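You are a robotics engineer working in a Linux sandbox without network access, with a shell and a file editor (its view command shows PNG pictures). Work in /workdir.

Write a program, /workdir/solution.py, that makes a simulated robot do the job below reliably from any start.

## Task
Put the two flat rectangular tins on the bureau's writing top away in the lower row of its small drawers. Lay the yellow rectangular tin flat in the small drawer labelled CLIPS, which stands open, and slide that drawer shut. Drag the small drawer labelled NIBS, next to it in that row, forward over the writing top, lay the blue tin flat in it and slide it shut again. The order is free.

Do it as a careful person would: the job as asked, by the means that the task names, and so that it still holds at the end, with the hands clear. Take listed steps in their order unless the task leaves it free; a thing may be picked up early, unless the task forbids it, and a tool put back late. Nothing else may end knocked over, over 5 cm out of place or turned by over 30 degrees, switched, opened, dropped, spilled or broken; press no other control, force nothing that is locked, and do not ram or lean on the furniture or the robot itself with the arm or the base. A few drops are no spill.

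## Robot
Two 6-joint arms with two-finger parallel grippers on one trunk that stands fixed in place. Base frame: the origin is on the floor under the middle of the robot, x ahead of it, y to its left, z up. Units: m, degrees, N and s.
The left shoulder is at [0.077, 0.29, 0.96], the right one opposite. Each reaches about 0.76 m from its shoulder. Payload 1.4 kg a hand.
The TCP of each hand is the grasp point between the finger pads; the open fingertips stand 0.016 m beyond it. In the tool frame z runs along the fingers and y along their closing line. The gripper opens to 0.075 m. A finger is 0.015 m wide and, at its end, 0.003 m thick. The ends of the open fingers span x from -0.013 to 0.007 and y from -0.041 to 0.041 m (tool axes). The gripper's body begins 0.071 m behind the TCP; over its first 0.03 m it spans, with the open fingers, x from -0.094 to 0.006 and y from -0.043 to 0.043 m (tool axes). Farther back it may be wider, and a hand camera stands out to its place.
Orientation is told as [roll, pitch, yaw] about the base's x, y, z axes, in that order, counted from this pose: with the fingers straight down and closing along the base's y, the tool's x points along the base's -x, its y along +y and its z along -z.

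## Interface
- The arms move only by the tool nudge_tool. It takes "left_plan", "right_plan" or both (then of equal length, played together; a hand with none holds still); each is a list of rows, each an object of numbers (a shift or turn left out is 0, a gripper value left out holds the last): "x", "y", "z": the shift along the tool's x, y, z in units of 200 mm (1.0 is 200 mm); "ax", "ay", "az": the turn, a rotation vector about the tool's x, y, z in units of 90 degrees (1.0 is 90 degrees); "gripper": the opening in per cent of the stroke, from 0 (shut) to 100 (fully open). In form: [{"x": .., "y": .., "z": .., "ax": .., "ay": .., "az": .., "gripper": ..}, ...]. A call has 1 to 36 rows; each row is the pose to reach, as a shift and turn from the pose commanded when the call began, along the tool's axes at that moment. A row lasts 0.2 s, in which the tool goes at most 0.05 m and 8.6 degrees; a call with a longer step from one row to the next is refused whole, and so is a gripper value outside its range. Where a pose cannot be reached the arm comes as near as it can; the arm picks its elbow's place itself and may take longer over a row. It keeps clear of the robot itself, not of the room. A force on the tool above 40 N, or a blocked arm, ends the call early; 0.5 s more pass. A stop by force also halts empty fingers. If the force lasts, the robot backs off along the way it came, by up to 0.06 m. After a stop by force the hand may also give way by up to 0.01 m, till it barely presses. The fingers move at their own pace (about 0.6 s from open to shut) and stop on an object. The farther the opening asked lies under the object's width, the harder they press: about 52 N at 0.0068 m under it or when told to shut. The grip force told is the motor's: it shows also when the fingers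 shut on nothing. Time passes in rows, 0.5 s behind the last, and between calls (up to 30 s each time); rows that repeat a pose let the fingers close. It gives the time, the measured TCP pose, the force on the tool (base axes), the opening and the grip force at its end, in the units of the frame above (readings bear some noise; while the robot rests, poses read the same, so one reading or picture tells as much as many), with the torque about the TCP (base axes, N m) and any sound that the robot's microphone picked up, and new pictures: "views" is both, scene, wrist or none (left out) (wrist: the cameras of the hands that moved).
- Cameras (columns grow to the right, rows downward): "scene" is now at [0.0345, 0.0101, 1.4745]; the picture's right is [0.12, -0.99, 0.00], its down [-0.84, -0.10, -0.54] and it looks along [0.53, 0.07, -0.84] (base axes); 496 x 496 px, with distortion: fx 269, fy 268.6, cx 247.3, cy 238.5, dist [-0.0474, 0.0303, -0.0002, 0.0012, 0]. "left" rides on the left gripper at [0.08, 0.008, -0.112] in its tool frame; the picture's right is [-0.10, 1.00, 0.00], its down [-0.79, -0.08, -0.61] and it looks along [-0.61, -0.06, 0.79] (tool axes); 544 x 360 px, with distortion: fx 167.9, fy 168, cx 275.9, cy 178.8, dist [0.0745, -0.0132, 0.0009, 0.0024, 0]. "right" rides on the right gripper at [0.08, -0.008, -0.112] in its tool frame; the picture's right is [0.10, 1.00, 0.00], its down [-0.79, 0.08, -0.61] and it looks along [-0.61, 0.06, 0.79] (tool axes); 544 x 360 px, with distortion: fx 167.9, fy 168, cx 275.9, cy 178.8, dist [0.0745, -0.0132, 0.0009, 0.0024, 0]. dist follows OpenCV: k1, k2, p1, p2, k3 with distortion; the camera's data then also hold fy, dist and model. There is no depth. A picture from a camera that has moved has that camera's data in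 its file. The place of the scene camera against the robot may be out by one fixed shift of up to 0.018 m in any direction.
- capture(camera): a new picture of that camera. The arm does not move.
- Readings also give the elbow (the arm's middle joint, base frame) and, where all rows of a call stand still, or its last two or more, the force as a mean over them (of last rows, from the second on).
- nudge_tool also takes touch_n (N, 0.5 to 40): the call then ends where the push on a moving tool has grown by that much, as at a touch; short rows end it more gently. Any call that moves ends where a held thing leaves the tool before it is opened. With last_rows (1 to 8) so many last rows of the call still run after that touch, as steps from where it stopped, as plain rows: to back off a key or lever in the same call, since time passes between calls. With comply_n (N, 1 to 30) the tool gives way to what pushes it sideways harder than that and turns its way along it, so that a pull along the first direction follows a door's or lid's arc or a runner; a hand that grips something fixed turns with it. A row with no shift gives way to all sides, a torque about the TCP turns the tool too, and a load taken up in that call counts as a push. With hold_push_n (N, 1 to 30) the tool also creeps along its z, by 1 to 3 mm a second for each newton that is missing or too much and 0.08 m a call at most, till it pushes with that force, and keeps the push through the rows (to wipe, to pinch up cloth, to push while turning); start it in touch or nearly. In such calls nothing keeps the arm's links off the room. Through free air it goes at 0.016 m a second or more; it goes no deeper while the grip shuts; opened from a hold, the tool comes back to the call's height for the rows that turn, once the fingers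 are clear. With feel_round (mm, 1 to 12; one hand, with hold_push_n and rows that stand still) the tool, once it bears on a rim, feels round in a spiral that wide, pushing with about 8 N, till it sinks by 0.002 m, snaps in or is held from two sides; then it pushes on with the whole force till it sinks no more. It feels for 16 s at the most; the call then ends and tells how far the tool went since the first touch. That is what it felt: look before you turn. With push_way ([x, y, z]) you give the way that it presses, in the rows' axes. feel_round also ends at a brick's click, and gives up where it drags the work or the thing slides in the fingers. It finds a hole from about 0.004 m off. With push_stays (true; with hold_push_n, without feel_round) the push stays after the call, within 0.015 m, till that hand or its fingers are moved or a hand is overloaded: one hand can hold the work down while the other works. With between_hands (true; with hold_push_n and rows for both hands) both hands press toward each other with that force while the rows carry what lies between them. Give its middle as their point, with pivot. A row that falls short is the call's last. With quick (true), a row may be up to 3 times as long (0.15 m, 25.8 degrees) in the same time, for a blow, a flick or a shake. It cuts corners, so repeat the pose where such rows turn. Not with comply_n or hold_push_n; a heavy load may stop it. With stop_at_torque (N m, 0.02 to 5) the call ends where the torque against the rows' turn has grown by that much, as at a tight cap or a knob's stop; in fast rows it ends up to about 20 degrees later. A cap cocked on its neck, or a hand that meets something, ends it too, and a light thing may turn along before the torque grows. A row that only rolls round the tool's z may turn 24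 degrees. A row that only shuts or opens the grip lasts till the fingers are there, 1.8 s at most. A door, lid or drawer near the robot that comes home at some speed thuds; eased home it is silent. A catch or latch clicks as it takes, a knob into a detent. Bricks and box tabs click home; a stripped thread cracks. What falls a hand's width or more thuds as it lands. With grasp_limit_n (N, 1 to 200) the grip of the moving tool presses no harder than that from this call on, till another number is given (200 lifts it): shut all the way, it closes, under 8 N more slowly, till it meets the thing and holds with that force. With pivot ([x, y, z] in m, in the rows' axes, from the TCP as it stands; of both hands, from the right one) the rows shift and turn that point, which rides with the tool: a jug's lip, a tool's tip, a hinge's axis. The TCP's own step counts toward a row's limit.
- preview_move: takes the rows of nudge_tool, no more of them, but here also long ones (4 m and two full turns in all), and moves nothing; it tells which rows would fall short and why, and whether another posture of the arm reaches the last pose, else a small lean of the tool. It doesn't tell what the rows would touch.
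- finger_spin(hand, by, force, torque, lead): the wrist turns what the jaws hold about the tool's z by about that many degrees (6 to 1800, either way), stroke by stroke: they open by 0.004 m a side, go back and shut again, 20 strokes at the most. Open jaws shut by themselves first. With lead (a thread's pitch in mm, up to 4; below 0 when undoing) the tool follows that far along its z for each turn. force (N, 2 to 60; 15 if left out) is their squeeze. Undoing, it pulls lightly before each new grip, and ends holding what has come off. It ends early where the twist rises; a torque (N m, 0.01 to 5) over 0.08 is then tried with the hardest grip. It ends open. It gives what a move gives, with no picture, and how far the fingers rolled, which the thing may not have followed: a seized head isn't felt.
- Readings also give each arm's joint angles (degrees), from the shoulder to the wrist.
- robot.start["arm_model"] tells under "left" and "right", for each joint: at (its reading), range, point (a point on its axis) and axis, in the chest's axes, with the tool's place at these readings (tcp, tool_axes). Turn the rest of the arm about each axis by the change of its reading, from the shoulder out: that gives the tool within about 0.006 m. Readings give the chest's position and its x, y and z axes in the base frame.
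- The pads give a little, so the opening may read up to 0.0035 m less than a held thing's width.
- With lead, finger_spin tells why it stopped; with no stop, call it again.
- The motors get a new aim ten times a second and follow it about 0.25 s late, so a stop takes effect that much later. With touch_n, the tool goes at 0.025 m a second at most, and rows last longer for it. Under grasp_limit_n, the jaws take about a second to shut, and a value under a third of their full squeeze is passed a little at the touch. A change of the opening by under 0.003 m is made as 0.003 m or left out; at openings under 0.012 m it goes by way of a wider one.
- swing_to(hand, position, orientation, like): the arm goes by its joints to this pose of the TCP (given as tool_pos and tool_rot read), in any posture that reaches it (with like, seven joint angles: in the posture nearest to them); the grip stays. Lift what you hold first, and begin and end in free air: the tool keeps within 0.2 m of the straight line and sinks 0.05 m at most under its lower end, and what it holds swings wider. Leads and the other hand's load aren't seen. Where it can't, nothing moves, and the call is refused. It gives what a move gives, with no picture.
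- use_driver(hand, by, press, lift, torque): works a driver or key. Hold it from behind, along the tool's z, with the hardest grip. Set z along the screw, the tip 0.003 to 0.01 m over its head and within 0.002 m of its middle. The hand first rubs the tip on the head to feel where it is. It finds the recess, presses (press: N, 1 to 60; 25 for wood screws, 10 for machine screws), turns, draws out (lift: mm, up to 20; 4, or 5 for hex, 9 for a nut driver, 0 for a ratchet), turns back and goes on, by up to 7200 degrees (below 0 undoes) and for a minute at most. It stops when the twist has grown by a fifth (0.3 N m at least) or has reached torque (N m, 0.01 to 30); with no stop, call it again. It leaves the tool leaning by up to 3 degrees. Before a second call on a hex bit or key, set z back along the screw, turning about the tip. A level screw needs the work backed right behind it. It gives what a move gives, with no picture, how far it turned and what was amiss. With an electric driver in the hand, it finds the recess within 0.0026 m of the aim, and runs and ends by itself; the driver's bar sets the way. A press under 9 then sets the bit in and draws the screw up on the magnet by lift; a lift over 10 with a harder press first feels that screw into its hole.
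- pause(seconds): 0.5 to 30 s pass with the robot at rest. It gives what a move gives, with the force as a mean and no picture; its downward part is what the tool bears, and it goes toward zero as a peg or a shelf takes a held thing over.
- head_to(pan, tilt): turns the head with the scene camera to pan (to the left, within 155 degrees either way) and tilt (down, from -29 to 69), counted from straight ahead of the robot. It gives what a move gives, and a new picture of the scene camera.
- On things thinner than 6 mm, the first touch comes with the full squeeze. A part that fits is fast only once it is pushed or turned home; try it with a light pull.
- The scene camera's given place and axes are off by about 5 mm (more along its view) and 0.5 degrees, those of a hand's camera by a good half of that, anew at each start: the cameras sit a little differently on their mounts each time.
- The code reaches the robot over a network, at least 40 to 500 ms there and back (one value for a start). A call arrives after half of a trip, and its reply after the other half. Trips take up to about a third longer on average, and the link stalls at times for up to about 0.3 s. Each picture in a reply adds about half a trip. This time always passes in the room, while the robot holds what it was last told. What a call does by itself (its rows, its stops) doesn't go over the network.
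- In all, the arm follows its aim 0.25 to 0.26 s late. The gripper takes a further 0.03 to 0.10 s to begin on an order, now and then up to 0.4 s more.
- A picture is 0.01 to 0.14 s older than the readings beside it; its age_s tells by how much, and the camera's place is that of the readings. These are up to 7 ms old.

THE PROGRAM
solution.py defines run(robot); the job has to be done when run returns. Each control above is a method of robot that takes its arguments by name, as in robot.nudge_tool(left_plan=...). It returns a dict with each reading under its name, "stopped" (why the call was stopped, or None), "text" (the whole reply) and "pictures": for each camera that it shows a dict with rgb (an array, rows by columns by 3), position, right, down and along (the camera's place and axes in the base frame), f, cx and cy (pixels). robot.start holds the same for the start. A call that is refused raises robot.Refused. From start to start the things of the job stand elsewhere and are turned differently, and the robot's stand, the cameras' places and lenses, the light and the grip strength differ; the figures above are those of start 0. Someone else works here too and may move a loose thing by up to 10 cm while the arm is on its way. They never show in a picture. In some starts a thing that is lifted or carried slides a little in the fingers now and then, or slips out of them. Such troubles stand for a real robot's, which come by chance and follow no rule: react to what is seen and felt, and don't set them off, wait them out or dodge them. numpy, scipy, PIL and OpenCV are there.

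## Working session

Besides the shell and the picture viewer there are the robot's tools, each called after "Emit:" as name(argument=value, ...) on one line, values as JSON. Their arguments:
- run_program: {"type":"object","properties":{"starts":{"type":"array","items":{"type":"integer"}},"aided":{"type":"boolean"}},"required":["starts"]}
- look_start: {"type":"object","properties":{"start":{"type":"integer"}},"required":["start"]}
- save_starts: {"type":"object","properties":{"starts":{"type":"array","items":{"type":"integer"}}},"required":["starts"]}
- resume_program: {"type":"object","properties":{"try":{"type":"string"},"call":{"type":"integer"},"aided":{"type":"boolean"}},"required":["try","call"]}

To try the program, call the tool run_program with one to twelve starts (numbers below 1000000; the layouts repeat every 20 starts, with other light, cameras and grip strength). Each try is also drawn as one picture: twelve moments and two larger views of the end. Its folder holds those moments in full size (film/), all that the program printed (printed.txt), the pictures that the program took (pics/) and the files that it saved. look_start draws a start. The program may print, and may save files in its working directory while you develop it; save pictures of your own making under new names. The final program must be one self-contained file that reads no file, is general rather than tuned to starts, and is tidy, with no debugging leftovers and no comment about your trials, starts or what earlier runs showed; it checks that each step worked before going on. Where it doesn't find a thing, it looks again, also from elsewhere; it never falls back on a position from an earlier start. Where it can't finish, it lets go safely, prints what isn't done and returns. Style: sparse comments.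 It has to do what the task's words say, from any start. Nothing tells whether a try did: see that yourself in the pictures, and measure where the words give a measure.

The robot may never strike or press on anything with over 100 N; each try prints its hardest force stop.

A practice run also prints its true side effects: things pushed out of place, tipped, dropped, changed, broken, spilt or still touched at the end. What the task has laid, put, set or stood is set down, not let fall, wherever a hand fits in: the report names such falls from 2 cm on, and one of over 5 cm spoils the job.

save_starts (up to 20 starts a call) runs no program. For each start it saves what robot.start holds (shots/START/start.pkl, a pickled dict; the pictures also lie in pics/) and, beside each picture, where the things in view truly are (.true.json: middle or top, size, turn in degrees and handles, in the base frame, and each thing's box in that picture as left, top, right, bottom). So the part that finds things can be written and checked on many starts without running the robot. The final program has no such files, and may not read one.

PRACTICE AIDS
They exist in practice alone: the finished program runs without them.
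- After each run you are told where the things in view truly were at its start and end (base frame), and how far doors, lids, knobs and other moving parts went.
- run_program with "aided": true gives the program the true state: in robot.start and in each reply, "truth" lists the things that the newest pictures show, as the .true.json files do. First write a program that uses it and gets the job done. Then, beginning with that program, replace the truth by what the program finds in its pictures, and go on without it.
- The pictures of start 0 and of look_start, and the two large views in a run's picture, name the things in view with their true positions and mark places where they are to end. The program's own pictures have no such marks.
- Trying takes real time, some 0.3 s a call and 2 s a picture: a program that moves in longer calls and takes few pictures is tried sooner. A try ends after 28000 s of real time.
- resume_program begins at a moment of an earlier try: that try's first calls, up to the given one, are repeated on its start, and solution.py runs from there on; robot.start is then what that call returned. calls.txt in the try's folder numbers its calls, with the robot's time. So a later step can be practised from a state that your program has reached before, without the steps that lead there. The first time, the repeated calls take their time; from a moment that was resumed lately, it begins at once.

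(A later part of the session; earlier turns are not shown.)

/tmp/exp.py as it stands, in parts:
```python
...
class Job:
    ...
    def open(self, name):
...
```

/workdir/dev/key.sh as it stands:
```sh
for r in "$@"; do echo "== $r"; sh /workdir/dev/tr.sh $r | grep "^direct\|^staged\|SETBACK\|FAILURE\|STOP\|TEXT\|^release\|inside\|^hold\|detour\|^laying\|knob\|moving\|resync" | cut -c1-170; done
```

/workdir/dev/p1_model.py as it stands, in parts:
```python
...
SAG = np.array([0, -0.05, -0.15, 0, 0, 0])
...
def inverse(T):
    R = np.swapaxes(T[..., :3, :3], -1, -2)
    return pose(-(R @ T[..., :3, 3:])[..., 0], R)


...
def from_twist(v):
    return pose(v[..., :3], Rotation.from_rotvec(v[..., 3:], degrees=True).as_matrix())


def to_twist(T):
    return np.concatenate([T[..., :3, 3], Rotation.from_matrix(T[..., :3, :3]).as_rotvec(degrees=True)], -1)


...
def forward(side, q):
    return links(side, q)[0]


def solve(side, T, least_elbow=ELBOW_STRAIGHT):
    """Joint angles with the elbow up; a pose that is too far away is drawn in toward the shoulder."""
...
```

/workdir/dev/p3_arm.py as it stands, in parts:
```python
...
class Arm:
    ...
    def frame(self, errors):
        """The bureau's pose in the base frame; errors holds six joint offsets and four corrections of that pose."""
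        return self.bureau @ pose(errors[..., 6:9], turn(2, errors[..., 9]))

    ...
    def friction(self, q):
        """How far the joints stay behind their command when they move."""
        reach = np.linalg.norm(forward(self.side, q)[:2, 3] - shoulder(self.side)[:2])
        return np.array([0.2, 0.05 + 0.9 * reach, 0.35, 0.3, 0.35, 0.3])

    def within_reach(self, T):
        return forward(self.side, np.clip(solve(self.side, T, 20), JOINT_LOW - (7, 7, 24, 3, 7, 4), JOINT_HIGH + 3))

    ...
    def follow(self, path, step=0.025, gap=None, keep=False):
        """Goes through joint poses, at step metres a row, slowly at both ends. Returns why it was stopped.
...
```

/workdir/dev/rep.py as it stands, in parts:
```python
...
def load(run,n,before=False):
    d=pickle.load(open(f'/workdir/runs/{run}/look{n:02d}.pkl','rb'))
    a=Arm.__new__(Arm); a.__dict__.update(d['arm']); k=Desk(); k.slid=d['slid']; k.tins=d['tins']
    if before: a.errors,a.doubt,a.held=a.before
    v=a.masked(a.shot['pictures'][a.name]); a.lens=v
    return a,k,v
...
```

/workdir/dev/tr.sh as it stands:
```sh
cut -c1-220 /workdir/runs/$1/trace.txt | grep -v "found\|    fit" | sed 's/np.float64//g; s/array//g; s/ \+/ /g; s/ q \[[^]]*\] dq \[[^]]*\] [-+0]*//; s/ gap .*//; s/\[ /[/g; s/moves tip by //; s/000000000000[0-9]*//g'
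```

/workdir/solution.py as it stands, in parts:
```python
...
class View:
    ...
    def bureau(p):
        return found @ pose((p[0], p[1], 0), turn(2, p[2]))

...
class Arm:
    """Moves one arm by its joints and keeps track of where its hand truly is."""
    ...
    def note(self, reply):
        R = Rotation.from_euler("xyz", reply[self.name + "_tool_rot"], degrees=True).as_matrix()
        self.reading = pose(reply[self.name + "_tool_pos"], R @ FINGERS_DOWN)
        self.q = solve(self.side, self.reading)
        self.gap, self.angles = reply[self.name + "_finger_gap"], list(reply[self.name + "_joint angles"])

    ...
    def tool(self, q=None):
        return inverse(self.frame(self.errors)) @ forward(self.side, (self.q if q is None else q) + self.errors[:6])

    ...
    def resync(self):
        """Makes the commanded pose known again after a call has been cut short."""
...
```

View /tmp/m.png

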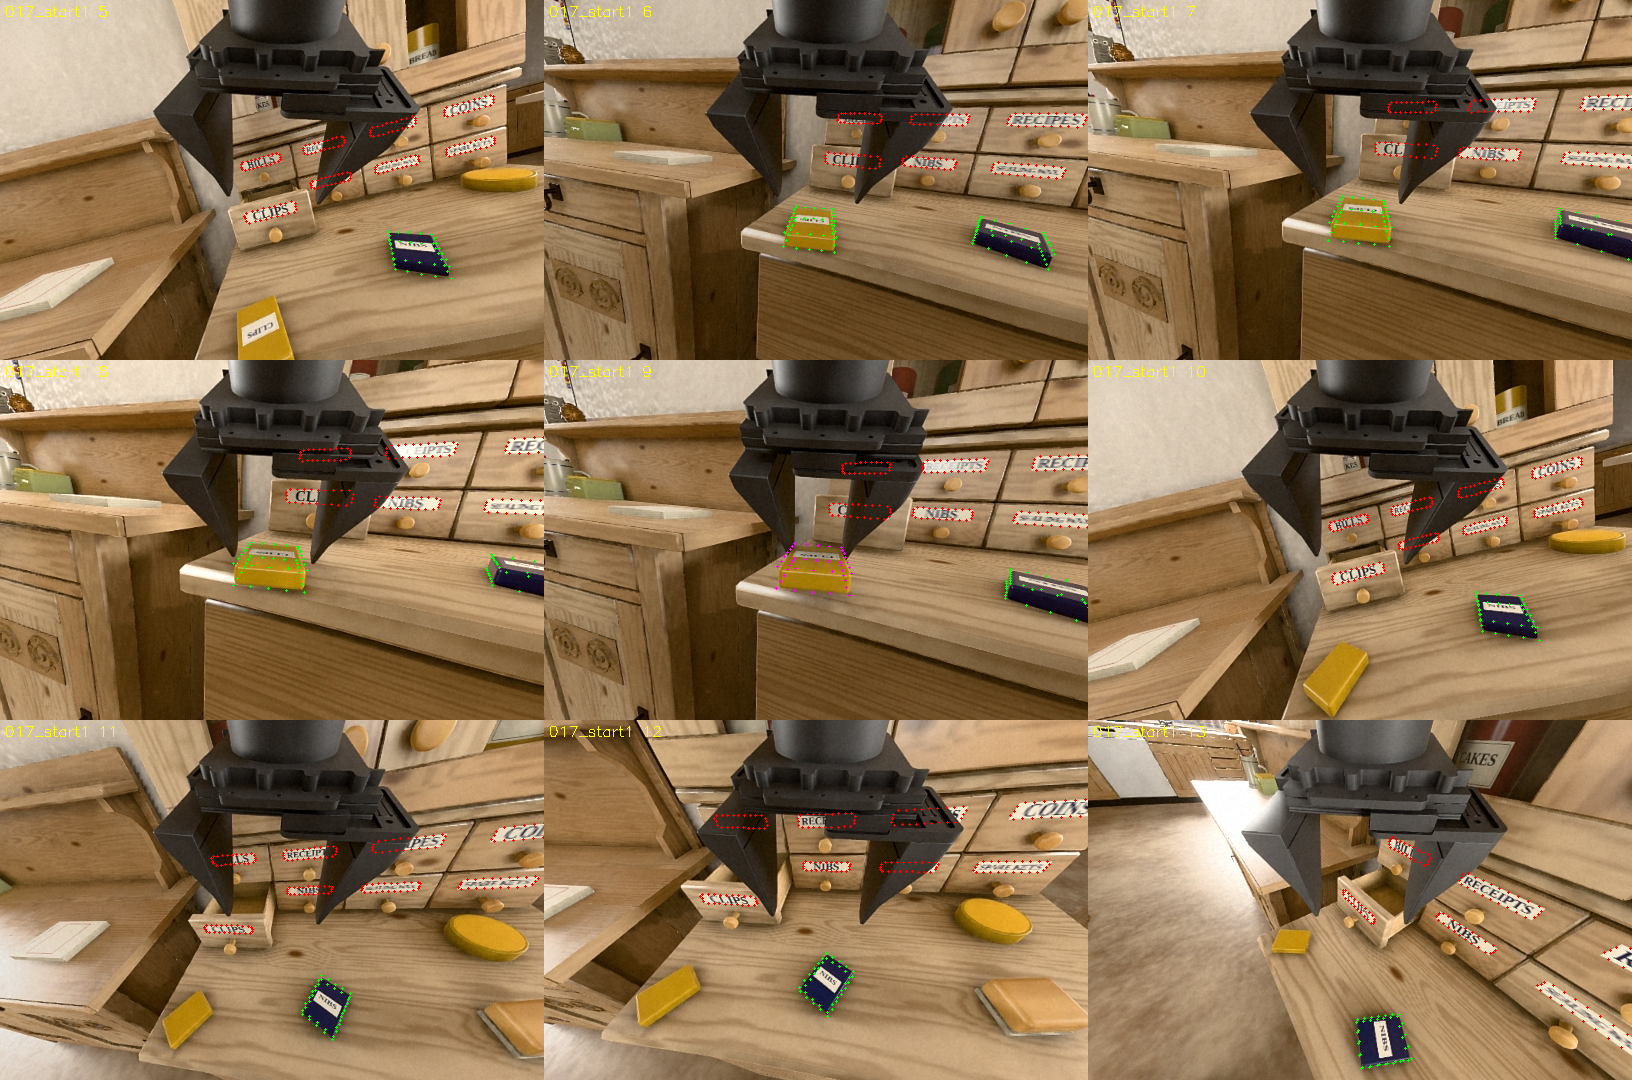

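View /workdir/runs/017_start1/film.png

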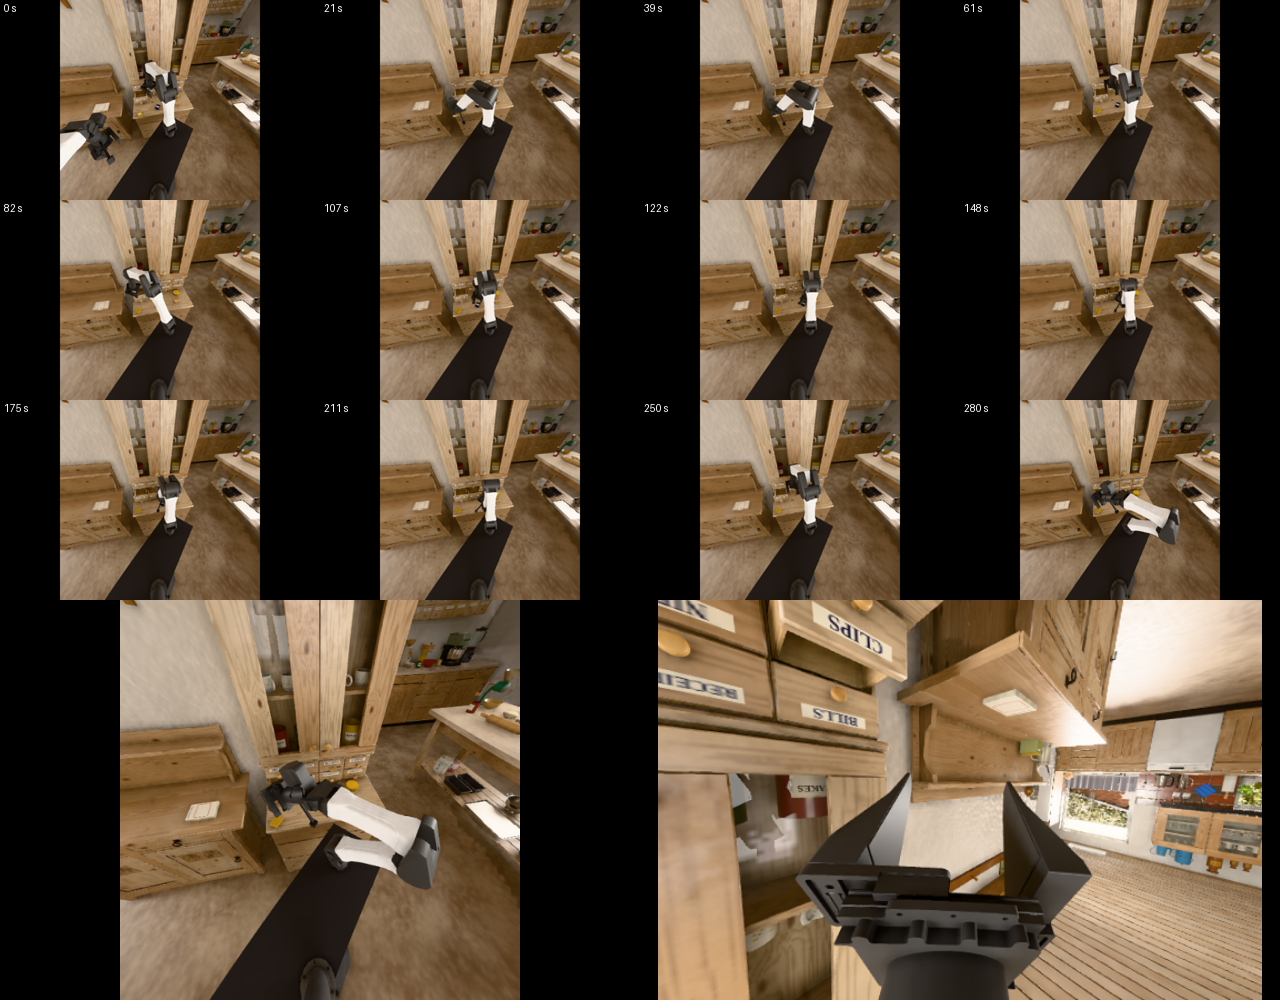

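```bash
cd /workdir; tail -30 runs/017_start1/trace.txt | cut -c1-260; tail -8 runs/017_start1/calls.txt | cut -c1-300; cat dev/tracing.py; cat dev/build.py
```

```text
  fix 142/149 moves tip by [ 0.2 -0.5  0.3]
  CLIPS 111.4
  look 46 at [-298.7   19.2 1036.1]
    fit [-232.3  188.5] [100.  75.  -1.]
    fit [ -71.2 -265. ] [100.  52.  -1.]
    fit [ -71.9 -263.2] [100.  52.  -1.]
    fit [ -67.1 -263.3] [100.  51.  -1.]
    fit [ -70.5 -265.1] [100.  54.  -1.]
    found yellow [0.0, 0.0, 0.0, 0.0, 0.0]
  spot yellow None
  r t265 at [-153.7  157.1  939. ] err [-0.3 -0.5  1.4] q [-11.  33.  71.  69.  87. -42.] dq [-0.1 -0.2 -0.   0.2 -0.1  0. ] ++-++- F [-5.3, 0.7, -1.4] gap 0.075
  fix 51/53 moves tip by [ 1.2 -1.2 -1.2]
  CLIPS 111.7
  look 47 at [-152.4  155.9  937.8]
  inside False
  r t269 at [-117.9  102.8  905.4] err [ 1.2  0.2 -0.6] q [ -22.   21.   98.   48.   78. -100.] dq [-0.1  0.3 -0.3  0.  -0.1  0. ] --+--- F [4.2, -1.6, -0.1] gap 0.075
  fix 24/24 moves tip by [-0.6  1.3  0.6]
  look 48 at [-118.4  104.1  906. ]
  inside False
  r t272 at [-188.9  118.7  992.8] err [-0.4  0.4 -1.1] q [-11.  14.  85.  72.  87. -79.] dq [-0.1  0.2 -0.1  0.2 -0.3  0. ] +--+++ F [0.0, -0.3, -2.0] gap 0.075
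  fix 35/36 moves tip by [ 0.8 -0.6  0. ]
  CLIPS 111.9
  look 49 at [-188.1  118.1  992.8]
  inside False
  r t275 at [-124.3  155.9  944.8] err [-0.6  0.9  1.3] q [-10.  32.  71.  67.  92. -72.] dq [ 0.1 -0.3  0.2 -0.2  0.   0.1] ++--++ F [-4.7, 0.1, -1.9] gap 0.075
  fix 27/39 moves tip by [-0.1  0.  -0.2]
  look 50 at [-124.4  155.9  944.6]
  inside False
FAILURE the yellow tin is not seen
  r t280 at [-320.8  134.9 1028.8] err [-0.3  0.6  2.2] q [ -0. -45. 140.  25.  90.  -0.] dq [-0.   0.1 -0.4  0.3 -0.3 -0.2] +-+--+ F [2.2, -1.2, 2.3] gap 0.075
135 264.9 s capture
136 268.6 s nudge_tool
137 268.7 s capture
138 271.9 s nudge_tool
139 271.9 s capture
140 274.9 s nudge_tool
141 275.0 s capture
142 279.7 s nudge_tool
import numpy as np,time
ON=[False]; LOG=[]
def trace(kind,*a):
    if not ON[0]: return
    import p1_model as m
    np.set_printoptions(suppress=True,linewidth=220,precision=1)
    f=open('trace.txt','a')
    def P(*x): print(*x,file=f)
    if kind=='send':
        arm,r=a; arm.reply=r
        if r['stopped']: P('  STOP',r['stopped'][:150])
        t=[l for l in r['text'].split('\n') if 'sound' in l.lower() or 'heard' in l.lower() or 'out of reach' in l]
        if t: P('  TEXT',t)
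    elif kind=='follow':
        arm,q,way=a; r=arm.reply
        P('  %s t%.0f'%(arm.name[0],r['clock']),'at',arm.tool()[:3,3]*1000,'err',(arm.tool()-arm.tool(q))[:3,3]*1000,'q',arm.q.round(),'dq',arm.q-q,''.join('-0+'[int(w)+1] for w in way),'F',r[arm.name+'_contact_force'],'gap',arm.gap)
    elif kind=='correct':
        arm,e,n,seen=a; old=arm.errors; T=arm.tool(); arm.errors=e; T2=arm.tool(); arm.errors=old
        P('  fix %d/%d'%(n,seen),'moves tip by',(T2-T)[:3,3]*1000)
    elif kind=='capture':
        arm,r=a; arm.shot=r; arm.before=(arm.errors.copy(),arm.doubt.copy(),None if arm.held is None else arm.held.copy())
    elif kind=='look':
        import pickle
        arm,desk=a; LOG.append(1); n=len(LOG)
        P('  look',n,'at',arm.tool()[:3,3]*1000)
        pickle.dump(dict(arm={k:v for k,v in arm.__dict__.items() if k not in('robot','lens','reply')},slid=dict(desk.slid),tins=dict(desk.tins)),open('look%02d.pkl'%n,'wb'))
    else: P(kind,*a)
    f.close()
import sys,re
final='final' in sys.argv
out=[]
for f in ('p1_model','p2_see','p3_arm','p4_plan','p5_job'):
    for l in open(f'/workdir/dev/{f}.py'):
        if 'BUILD-DROP' in l:
            if final or l.startswith('from p'): continue
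            if l.startswith('from tracing'):
                l=open('/workdir/dev/tracing.py').read().replace('ON=[False]','ON=[True]').replace('    import p1_model as m\n','')+'\n'
        out.append(l)
s=''.join(out)
s=re.sub(r'\n{4,}','\n\n\n',s)
open('/workdir/solution.py','w').write(s)
compile(s,'s','exec'); print(len(s.split('\n')),'lines')
```

View /workdir/runs/017_start1/film/11_280s.png

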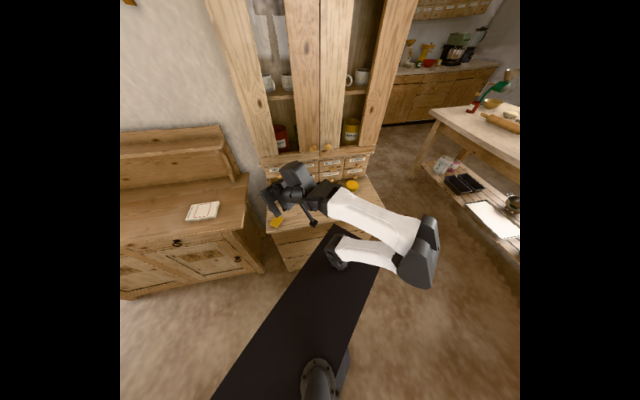

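```bash
cd /workdir; grep -n "release" runs/017_start12/trace.txt; n=$(grep -n "release" runs/017_start12/trace.txt | tail -1 | cut -d: -f1); sed -n "$((n-22)),$((n+22))p" runs/017_start12/trace.txt | grep -v "   fit\|found" | cut -c1-240; sh dev/key.sh 017_start12
```

```text
78:release [-1.6  0.2 -0.4] [-52.9 171.1 841.8]
244:release [2.1 1.2 5. ] [-30.3  -7.1 817.6]
  r t243 at [-243.   122.5  793.1] err [ 1.7  1.2 -0.3] q [ 27.  63.  53.  52.  68. -62.] dq [ 0.1  0.1 -0.2 -0.4  0.3 -0. ] 000000 F [2.4, 1.2, 1.4] gap 0.066
  look 30 at [-243.   122.5  793.1]
  spot blue (array([-244.6,  110.9]), np.float64(87.8))
  gripped 0.0435
  r t247 at [-248.   109.   807.5] err [-3.1 -0.8 -7.4] q [ 25.  60.  53.  56.  67. -63.] dq [ 0.1  0.6  0.4 -0.1  0.1 -0.1] --++-- F [3.1, 1.4, -1.6] gap 0.0435
  held [ 0.1  0.   0.5 -0.2] 0.91 0.91 0.82
  look 31 at [-248.   109.   807.5]
laying [-27.1  -8.4 827.6] 11.7
  r t256 at [-64.6 -10.6 918.4] err [-1.1 -0.1 -0.9] q [ 16.  50.  81. -26. 108.   2.] dq [ 0.  -0.2 -0.   0.8  0.2  0.2] -++--- F [-1.4, 0.7, 1.5] gap 0.0432
  held [  7.2  -0.1  11.5 -21.3] 0.89 0.73 0.81
  fix 77/77 moves tip by [-0.1  7.9  2. ]
  look 32 at [-64.6  -2.7 920.4]
  r t258 at [-63.6  -9.6 917.8] err [-0.1  0.9 -1.5] q [ 16.  50.  81. -26. 108.   2.] dq [-0.1  0.1  0.1 -0.2 -0.8 -0.5] 000000 F [0.6, -0.2, 1.1] gap 0.0432
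  r t261 at [-58.6   5.9 874.8] err [-0.6 -2.  -1.5] q [ 17.  56.  72. -16. 110.   5.] dq [-0.1 -0.   0.2  0.1  0.1  0.1] ++-+++ F [-5.6, -1.7, -0.2] gap 0.0432
  held [ -4.3  -0.1  -2.9 -46. ] 0.0 0.0 0.66
  fix 90/97 moves tip by [ 0.4 -3.4 -0.1]
  NIBS 112.4
  look 33 at [-58.2   2.5 874.7]
  r t263 at [-58.5   9.1 875.4] err [-0.5  1.2 -0.9] q [ 18.  57.  72. -16. 110.   5.] dq [ 0.2  0.1 -0.2  0.4  0.4  0.1] 000000 F [-10.1, -3.7, 2.3] gap 0.0432
  r t267 at [-23.7  -6.5 833.4] err [3.4 1.8 5.8] q [ 15.  77.  30.  17. 105.   7.] dq [ 0.1 -0.5  0.8 -1.7 -0.1  0. ] -+-+-+ F [11.2, 3.4, 1.3] gap 0.0432
  r t268 at [-25.1  -7.2 832.6] err [2.1 1.2 5. ] q [ 14.  78.  29.  19. 105.   7.] dq [-0.  -0.  -0.7  0.  -0.3  0.1] 000000 F [9.1, 3.5, -0.5] gap 0.0432
release [2.1 1.2 5. ] [-30.3  -7.1 817.6]
  STOP stopped in row 6 (right hand): the force on the tool passed its limit at 40 N (the readings are from after the stop); the commanded pose is now the me
  resync
  synced [-5.3 -1.3 -8.4]
  r t271 at [-17.9   4.1 870.1] err [ 45.6  14.6 -49.1] q [ 15.  67.  55. -10. 105.   5.] dq [ -0.8  16.7 -26.3  15.4  -3.8   2. ] --+--- F [-10.2, -3.1, 0.2] gap 0.0532
  r t277 at [ -97.     7.5 1000.3] err [ 0.1  1.2 -1. ] q [ 14.  37.  78.   4. 104.  64.] dq [ 0.1  0.1  0.2 -0.4  0.1  0. ] ---+-+ F [1.6, 0.4, -1.1] gap 0.0532
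  fix 87/89 moves tip by [-1.4  3.9  0.5]
  NIBS 112.1
  look 34 at [ -98.4   11.5 1000.9]
  inside True
hold [(array([-0. ,  0. , 21.6,  3.1, 90.1]), 17.2, 'right')]
  r t283 at [-149.9  -18.8  848.9] err [ 0.5 -0.2  1.2] q [ 11.  54. 115. -69. 101.  90.] dq [-0.1 -0.1 -0.1 -0.1 -0.2 -0.1] -+---- F [-2.5, -0.6, 4.3] gap 0.0
  fix 57/63 moves tip by [ 1.3 -2.1  1.5]
  look 35 at [-148.6  -20.9  850.4]
  r t286 at [-128.6  -18.1  851.1] err [-3.4  0.6  3.5] q [ 11.  57. 109. -65. 101.  90.] dq [ 0.1 -0.5  1.1 -1.3 -0.  -0. ] -+-+-- F [-10.4, -1.5, 4.1] gap 0.0
  r t288 at [-98.9 -18.5 850.9] err [1.1 0.1 3.3] q [ 10.  60. 100. -60. 100.  90.] dq [-0.1  0.1 -0.2 -0.5 -0.4 -0. ] -+-+-0 F [-12.0, -2.4, 4.4] gap 0.0
  r t291 at [-73.7 -18.6 851.5] err [1.  0.1 3.8] q [ 10.  63.  92. -54.  99.  90.] dq [-0.1 -0.2 -0.2 -0.  -0.5  0.1] -+-+00 F [-12.8, -1.8, 4.6] gap 0.0
  r t294 at [-48.8 -17.8 851.3] err [0.7 0.8 3.6] q [  9.  67.  83. -49.  99.  90.] dq [ 0.  -0.1 -0.1 -0.4 -0.1 -0.1] -+-+0- F [-13.0, -1.8, 5.5] gap 0.0
  r t296 at [-24.2 -18.3 851.5] err [0.2 0.3 3.9] q [  9.  71.  73. -43.  99.  90.] dq [ 0.  -0.3  0.2 -0.4  0.   0. ] -+-+-0 F [-12.9, -2.2, 4.9] gap 0.0
  STOP stopped in row 8 (right hand): the force on the tool changed by as much as was asked; the commanded pose now lies on the row's line, as far along as t
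  resync
  synced [-0.1  0.3  0.1]
  r t298 at [-18.5 -17.7 852.8] err [0. 0. 0.] q [  9.  72.  70. -42.  99.  90.] dq [0. 0. 0. 0. 0. 0.] 000000 F [-1.1, -0.6, -0.1] gap 0.0
== 017_start12
direct yellow 37.5 left (0, (35.0), (0.013)) False
staged 34.8 left (0, (30.0), (-0.007)) (([-230., 165.]), -45)
SETBACK the tin lies elsewhere now
direct yellow 37.5 left (0, (35.0), (0.013)) False
staged 34.1 left (0, (40.0), (-0.007)) (([-230., 65.]), -15)
laying [-48.3 171.8 856.5] 41.2
release [-1.6 0.2 -0.4] [-52.9 171.1 841.8]
 inside True
hold [(([0.1, 0. , 22.4, -2.2, -72.5]), 15.0, 'left'), (([-0.1, 0. , 22.5, -3.5, 84.8]), 15.9, 'right')]
 STOP stopped in row 4 (left hand): the force on the tool changed by as much as was asked; the commanded pose now lies on the row's line, as far along as th
 resync
hold [(([0.1, 0. , 28.1, -1.7, -76.7]), 15.6, 'left'), (([-0. , 0. , 26.6, -1.1, 73.1]), 17.7, 'right')]
 STOP stopped in row 9 (left hand): the force on the tool changed by as much as was asked; the commanded pose now lies on the row's line, as far along as th
 resync
hold [(([0.1, 0. , 26.8, -2.5, -77. ]), 18.5, 'left'), (([-0. , 0. , 26.6, -1.1, 73.1]), 17.7, 'right')]
 STOP stopped in row 13 (left hand): the force on the tool changed by as much as was asked; the commanded pose now lies on the row's line, as far along as t
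 resync
hold [(([67.6, -7.8, 13.3]), 4.0, 'right')]
direct blue 12.0 right (0, (30.0), (0.013)) True
staged 12.0 right (0, (20.0), (0.002999999999999999)) (([-245., 115.]), 90)
hold [(([66.7, -8.8, 12.7]), 4.0, 'right')]
direct blue 12.0 right (0, (30.0), (0.013)) False
 knob 0.0211
 STOP stopped in row 9 (right hand): the force on the tool changed by as much as was asked; the commanded pose now lies on the row's line, as far along as t
 resync
direct blue 12.0 right (0, (30.0), (0.013)) False
laying [-27.1 -8.4 827.6] 11.7
release [2.1 1.2 5. ] [-30.3 -7.1 817.6]
 STOP stopped in row 6 (right hand): the force on the tool passed its limit at 40 N (the readings are from after the stop); the commanded pose is now the me
 resync
 inside True
hold [(([-0. , 0. , 21.6, 3.1, 90.1]), 17.2, 'right')]
 STOP stopped in row 8 (right hand): the force on the tool changed by as much as was asked; the commanded pose now lies on the row's line, as far along as t
 resync
```

```bash
cd /workdir; grep -n "" runs/017_start12/calls.txt | awk '$2>255 && $2<280'; ls runs/017_start12/film; cd dev; python3 rep.py 017_start12 2 31 32 33 34; cat b1.py | head -40
```

```text
116:116 255.9 s nudge_tool
117:117 256.1 s capture
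118:118 258.2 s nudge_tool
119:119 261.1 s nudge_tool
120:120 261.4 s capture
121:121 263.3 s nudge_tool
122:122 266.6 s nudge_tool
123:123 268.1 s nudge_tool
124:124 269.2 s nudge_tool
125:125 271.1 s nudge_tool
126:126 272.0 s swing_to
127:127 276.9 s nudge_tool
128:128 278.0 s nudge_tool
129:129 278.2 s capture
00_0s.png
01_15s.png
02_35s.png
03_53s.png
04_71s.png
05_96s.png
06_123s.png
07_158s.png
08_194s.png
09_229s.png
10_271s.png
11_315s.png
import pickle,time,geo,sys
from p4_plan import *
np.set_printoptions(suppress=True,linewidth=200,precision=1)
Ls=geo.layouts()
class R: pass
def setup(s):
    rb=R(); rb.start=pickle.load(open(f'../shots/{s}/start.pkl','rb')); L=Ls[s]
    A=[Arm(rb,h) for h in('left','right')]
    for a in A: a.bureau=pose(L['O'],L['Rb']); a.q=PARKED
    d=Desk(); d.tins={c:pose(L['tins'][c[0]][0],turn(2,L['tins'][c[0]][1]+90)) for c in('yellow','blue')}
    return A,d
def desc(T): 
    z=T[:3,2]; return f'{T[:3,3]*1000} tilt {np.degrees(np.arccos(-z[2])):.0f} yaw {np.degrees(np.arctan2(z[1],z[0])):.0f} slope {np.degrees(np.arcsin(T[2,1])):.0f}'
if __name__=='__main__':
  for s in (0,2,12,15,5,11,1,7,8,19):
    A,d=setup(s); d.tins={}
    for name,dd in(('CLIPS',d),('NIBS',d.changed(CLIPS=0,NIBS=TRAVEL))):
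        for a in A:
            t=time.time(); r=[laying(a,dd,name,inverse(grasp(0,phi,FAR_END[0])),.044) for phi in(5,10,15,20,30,40)]; f=np.array([x[1] for x in r])
            if not np.isfinite(f.min()): continue
            T=r[f.argmin()][0]; held=inverse(grasp(0,(5,10,15,20,30,40)[f.argmin()],FAR_END[0])); W=way_in(a,dd,T,held,.044)
            Q=resample(a.joints(np.concatenate([W,T[None]])),np.linspace(0,2,30))
            print(s,name,a.name[0],f*1000,desc(T),'j3 %.0f'%a.joints(T)[2],'in %.1f'%(1000*clearance(a,Q,dd,.054,held,may_rest=True).min()),'%.1fs'%(time.time()-t))
```

View /tmp/m.png

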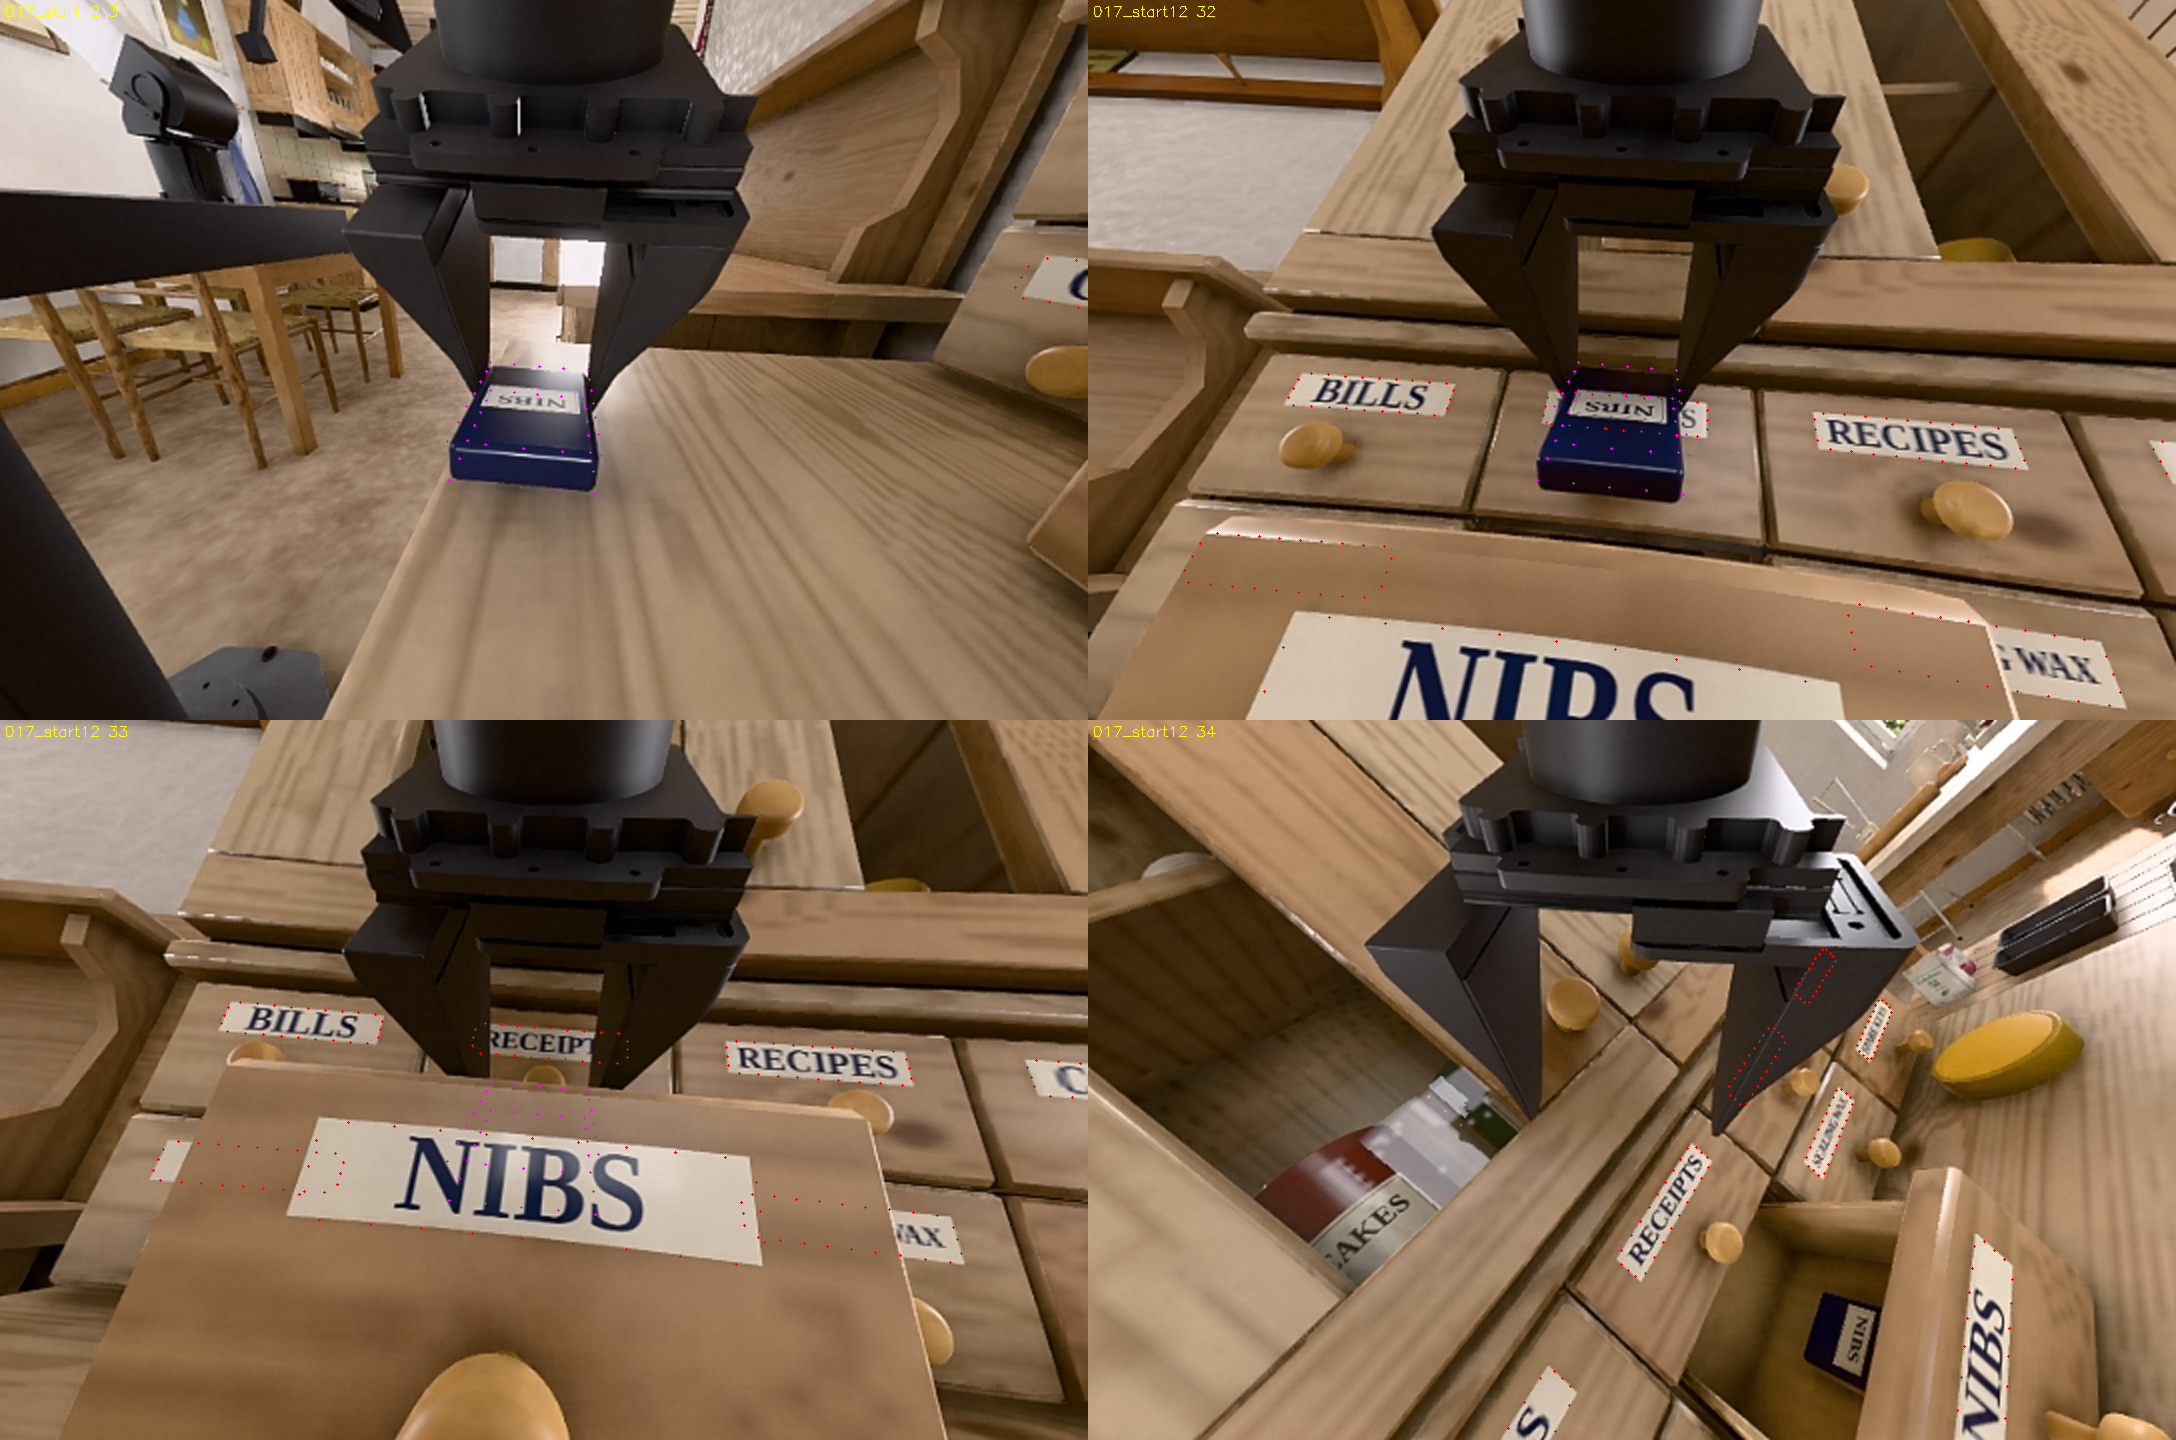

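```bash
cd /workdir/dev; cat > i1.py <<'E'
from rep import *
a,d,v=load('017_start12',33)
print(a.errors)
# rebuild the release state from the trace
a.q=np.array([14.3,77.9,28.9,18.9,105.,7.]); 
goal=a.q-np.array([0,0,-.7,0,-.3,.1]); cmd=forward(-1,goal+SAG+np.array([-1,1,-1,1,-1,1])*a.friction(goal))
q1=goal+np.array([.1,-.5,.8,-1.7,-.1,0]); miss=to_twist(inverse(forward(-1,q1))@forward(-1,goal))
a.command=a.within_reach(cmd@from_twist(.85*miss)); a.reading=forward(-1,a.q)
print('lead',solve(-1,a.command)-a.q)
sent=[]
a.send=lambda P,gap=None,**o: sent.append(P)
a.follow(np.array([[18,57,72,-16,110,5],[16,50,81,-26,108,2.]]),0.012)
for T in sent[0][:12]:
    B=inverse(a.frame(a.errors))@forward(-1,solve(-1,T)+a.errors[:6]); print(B[:3,3]*1000,solve(-1,T))
E
python3 i1.py; grep -n "" ../runs/017_start12/trace.txt | sed -n '84,150p' | grep -v "   fit\|found\|fix\|look" | cut -c1-200
```

```text
[-0.5  0.1  0.  -2.8 -4.5  0.7  0.   0.   0.   0. ]
lead [-0.3  1.1 -0.5  1.8  0.   0.2]
[-28.6  -5.2 828.3] [ 14.8  76.3  33.2  16.7 105.8   6.5]
[-27.3   0.9 845.8] [ 15.6  71.6  41.4   9.3 106.8   6.1]
[-30.2   5.9 859.7] [ 16.3  67.3  49.5   2.1 107.7   5.8]
[-37.3   9.2 866.2] [ 16.9  63.7  56.9  -3.9 108.6   5.4]
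[-45.4  11.5 871.8] [ 17.4  60.6  63.4  -9.2 109.3   5.1]
[-54.   12.9 876.9] [ 17.9  57.8  69.2 -13.8 110.    4.8]
[-59.1  11.6 883.9] [ 18.   55.7  73.  -17.2 110.2   4.4]
[-58.3   4.9 893. ] [ 17.2  54.3  74.8 -19.2 109.1   3.8]
[-58.8   0.7 902.2] [ 16.8  52.9  76.5 -21.1 108.7   3.3]
[-59.6  -3.5 911.3] [ 16.5  51.6  78.3 -23.  108.3   2.7]
[-60.5  -7.2 919.1] [ 16.1  50.4  79.7 -24.7 108.    2.2]
[-61.3  -9.6 924.3] [ 15.9  49.7  80.7 -25.8 107.8   1.9]
84:  inside True
85:hold [(array([  0.1,   0. ,  22.4,  -2.2, -72.5]), 15.0, 'left'), (array([-0.1,  0. , 22.5, -3.5, 84.8]), 15.9, 'right')]
86:  l t90 at [-148.5  202.2  846.8] err [ 0.7 -0.4  0.8] q [ 27.  58. 101. -58. 114.  75.] dq [-0.1 -0.  -0.2  0.1 -0.3 -0.1] ++--+- F [-1.8, 1.9, 2.3] gap 0.0
88:  CLIPS 110.4
90:  l t94 at [-125.6  202.   849.7] err [-1.6 -0.6  3.6] q [ 26.  61.  94. -54. 113.  75.] dq [ 0.1 -0.6  0.6 -0.4  0.   0. ] -+-+-+ F [-7.9, 2.6, 3.7] gap 0.0
91:  l t96 at [-98.2 202.  849.7] err [ 0.9 -0.6  3.7] q [ 25.  65.  85. -50. 112.  75.] dq [ 0.   0.1 -0.1 -1.  -0.   0.2] -+-+-- F [-11.0, 3.2, 4.7] gap 0.0
92:  l t98 at [-75.  201.4 849.5] err [-0.8 -1.2  3.5] q [ 24.  68.  77. -44. 111.  75.] dq [ 0.2 -0.3  0.3 -0.5  0.3  0.4] -+-+-- F [-10.8, 3.5, 3.5] gap 0.0
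93:  l t101 at [-47.8 201.3 849.6] err [ 1.6 -1.3  3.6] q [ 23.  73.  66. -37. 110.  75.] dq [ 0.1 -0.1 -0.7  0.7  0.1  0.2] -+-+-- F [-12.6, 4.0, 4.6] gap 0.0
94:  l t103 at [-24.3 201.4 849.7] err [ 0.2 -1.2  3.7] q [ 22.  79.  53. -31. 109.  75.] dq [ 0.1 -0.2  0.  -0.4 -0.1 -0. ] -+-+-- F [-12.3, 2.7, 5.4] gap 0.0
95:  STOP stopped in row 4 (left hand): the force on the tool changed by as much as was asked; the commanded pose now lies on the row's line, as far along as th
96:  resync
97:  synced [-0.2 -0.4 -0.1]
98:  l t105 at [-24.5 200.5 849.3] err [0. 0. 0.] q [ 22.  79.  53. -32. 109.  75.] dq [0. 0. 0. 0. 0. 0.] 000000 F [0.5, 0.2, 0.1] gap 0.0
99:  l t110 at [-59.7 202.8 841. ] err [-0.2  0.2 -5. ] q [ 23.  72.  70. -40. 110.  75.] dq [-0.   0.6 -0.3  0.1 -0.1  0.1] +-+-++ F [5.1, -1.5, -3.8] gap 0.0
101:  CLIPS 8.4
103:hold [(array([  0.1,   0. ,  28.1,  -1.7, -76.7]), 15.6, 'left'), (array([-0. ,  0. , 26.6, -1.1, 73.1]), 17.7, 'right')]
104:  l t113 at [-45.8 202.3 846.5] err [ 0.8 -0.1  0.5] q [ 23.  77.  64. -46. 111.  77.] dq [ 0.   0.1 -0.3  0.3  0.2  0.1] -+--++ F [-5.5, 1.6, 3.4] gap 0.0
106:  CLIPS 8.9
108:  l t115 at [-24.3 201.9 847.8] err [-0.  -0.5  1.8] q [ 22.  83.  52. -40. 109.  77.] dq [-0.   0.1 -0.  -0.6 -0.2 -0.1] -+-+-0 F [-9.0, 2.3, 3.0] gap 0.0
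109:  STOP stopped in row 9 (left hand): the force on the tool changed by as much as was asked; the commanded pose now lies on the row's line, as far along as th
110:  resync
111:  synced [-0.2 -0.4  0.1]
112:  l t118 at [-18.2 200.9 848.4] err [0. 0. 0.] q [ 22.  85.  48. -38. 110.  77.] dq [0. 0. 0. 0. 0. 0.] 000000 F [-0.5, 0.5, 0.2] gap 0.0
113:  l t123 at [-53.2 203.6 841.4] err [ 0.   1.1 -4.6] q [ 23.  76.  67. -47. 111.  77.] dq [-0.1  0.4 -0.1  0.2 -0.2 -0.1] +-+-++ F [5.9, -0.8, -4.4] gap 0.0
115:  CLIPS 2.1
117:hold [(array([  0.1,   0. ,  26.8,  -2.5, -77. ]), 18.5, 'left'), (array([-0. ,  0. , 26.6, -1.1, 73.1]), 17.7, 'right')]
118:  l t126 at [-39.7 202.6 845.2] err [ 0.8 -0.1  2.3] q [ 22.  78.  61. -43. 109.  77.] dq [ 0.  -0.1 -0.2  0.1  0.2 -0.1] -+-+-+ F [-6.4, 1.4, 2.7] gap 0.0
120:  CLIPS 2.2
122:  l t129 at [-24.8 202.3 844.8] err [-0.4 -0.4  2. ] q [ 21.  82.  52. -38. 108.  78.] dq [ 0.  -0.2  0.4 -0.4 -0.2  0.1] -+-+-+ F [-6.4, 3.1, 3.4] gap 0.0
123:  STOP stopped in row 13 (left hand): the force on the tool changed by as much as was asked; the commanded pose now lies on the row's line, as far along as t
124:  resync
125:  synced [-0.4 -0.5  0.1]
126:  l t132 at [-14.7 200.3 846.4] err [0. 0. 0.] q [ 21.  86.  45. -35. 109.  77.] dq [0. 0. 0. 0. 0. 0.] 000000 F [-6.3, 2.4, 0.6] gap 0.0
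127:  l t137 at [-50.8 203.6 839. ] err [ 0.6  0.9 -3.9] q [ 22.  77.  66. -46. 110.  78.] dq [-0.1  0.6 -0.5  0.   0.1  0.1] +-+-+0 F [6.0, -1.9, -3.8] gap 0.0
129:  CLIPS -0.8
131:  l t145 at [-440.8  466.4 1039.6] err [0.5 0.2 2.1] q [ -0. -45. 140.  24.  90.  -0.] dq [-0.2 -0.4  0.3 -0.6 -0.3 -0.1] --++-- F [1.3, -2.3, 1.6] gap 0.0
132:  r t151 at [-232.   108.2  894.6] err [-0.6 -1.2  0.9] q [24. 43. 69. 38. 88. 32.] dq [-0.3 -0.2  0.2  0.1 -0.6  0. ] ++-+-+ F [-5.0, -2.7, -0.3] gap 0.075
141:  spot blue (array([-248.5,  -30. ]), np.float64(68.6))
142:hold [(array([67.6, -7.8, 13.3]), 4.0, 'right')]
143:direct blue 12.0 right (0, np.float64(30.0), np.float64(0.013)) True
144:staged 12.0 right (0, np.float64(20.0), np.float64(0.002999999999999999)) (array([-245.,  115.]), 90)
145:  r t158 at [-251.  -41.  834.] err [ 1.3 -1.3  0.6] q [ 12.  46.  73.  52.  77. -57.] dq [-0.2 -0.1  0.1 -0.4 -0.   0.4] -+++-- F [1.3, 1.1, 1.4] gap 0.066
147:  NIBS 0.1
150:  spot blue (array([-249.6,  -30.7]), np.float64(68.5))
```

```bash
cd /workdir/dev; python3 - <<'E'
import pickle,numpy as np
from rep import *
np.set_printoptions(precision=7)
a,d,v=load('017_start12',33)
src=''.join(l for f in('p1_model','p2_see','p3_arm') for l in open(f+'.py') if 'BUILD-DROP' not in l)
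src+=f'''
MODE="A"
def run(robot):
    np.set_printoptions(suppress=True,linewidth=200,precision=1)
    a=Arm.__new__(Arm); a.robot=robot; a.name="right"; a.side=-1
    a.errors=np.array({a.errors.tolist()}); a.bureau=np.array({a.bureau.tolist()})
    a.note(robot.start); print(a.q, a.tool()[:3,3]*1000, robot.start["right_contact_force"])
    a.resync(); print(a.q, a.tool()[:3,3]*1000)
    orig=robot.nudge_tool
    class R:
        Refused=robot.Refused
        def swing_to(s,**k): return robot.swing_to(**k)
        def nudge_tool(s,**k):
            r=orig(**k); a.note(r); print(r["stopped"], a.tool()[:3,3]*1000, a.q, r["right_contact_force"], r["right_torque"])
            if r["stopped"]: print(r["text"][:900])
            return r
    a.robot=R()
    W=np.array([[18,57,72,-16,110,5],[16,50,81,-26,108,2.]])
    if MODE=="A": a.follow(W,0.012)
    else:
        q0=a.q.copy()
        for s in np.linspace(0,1,9)[1:]: a.follow([q0+(W[0]-q0)*s],0.012)
'''
open('/workdir/solution.py','w').write(src)
E
```

```text
(no output)
```

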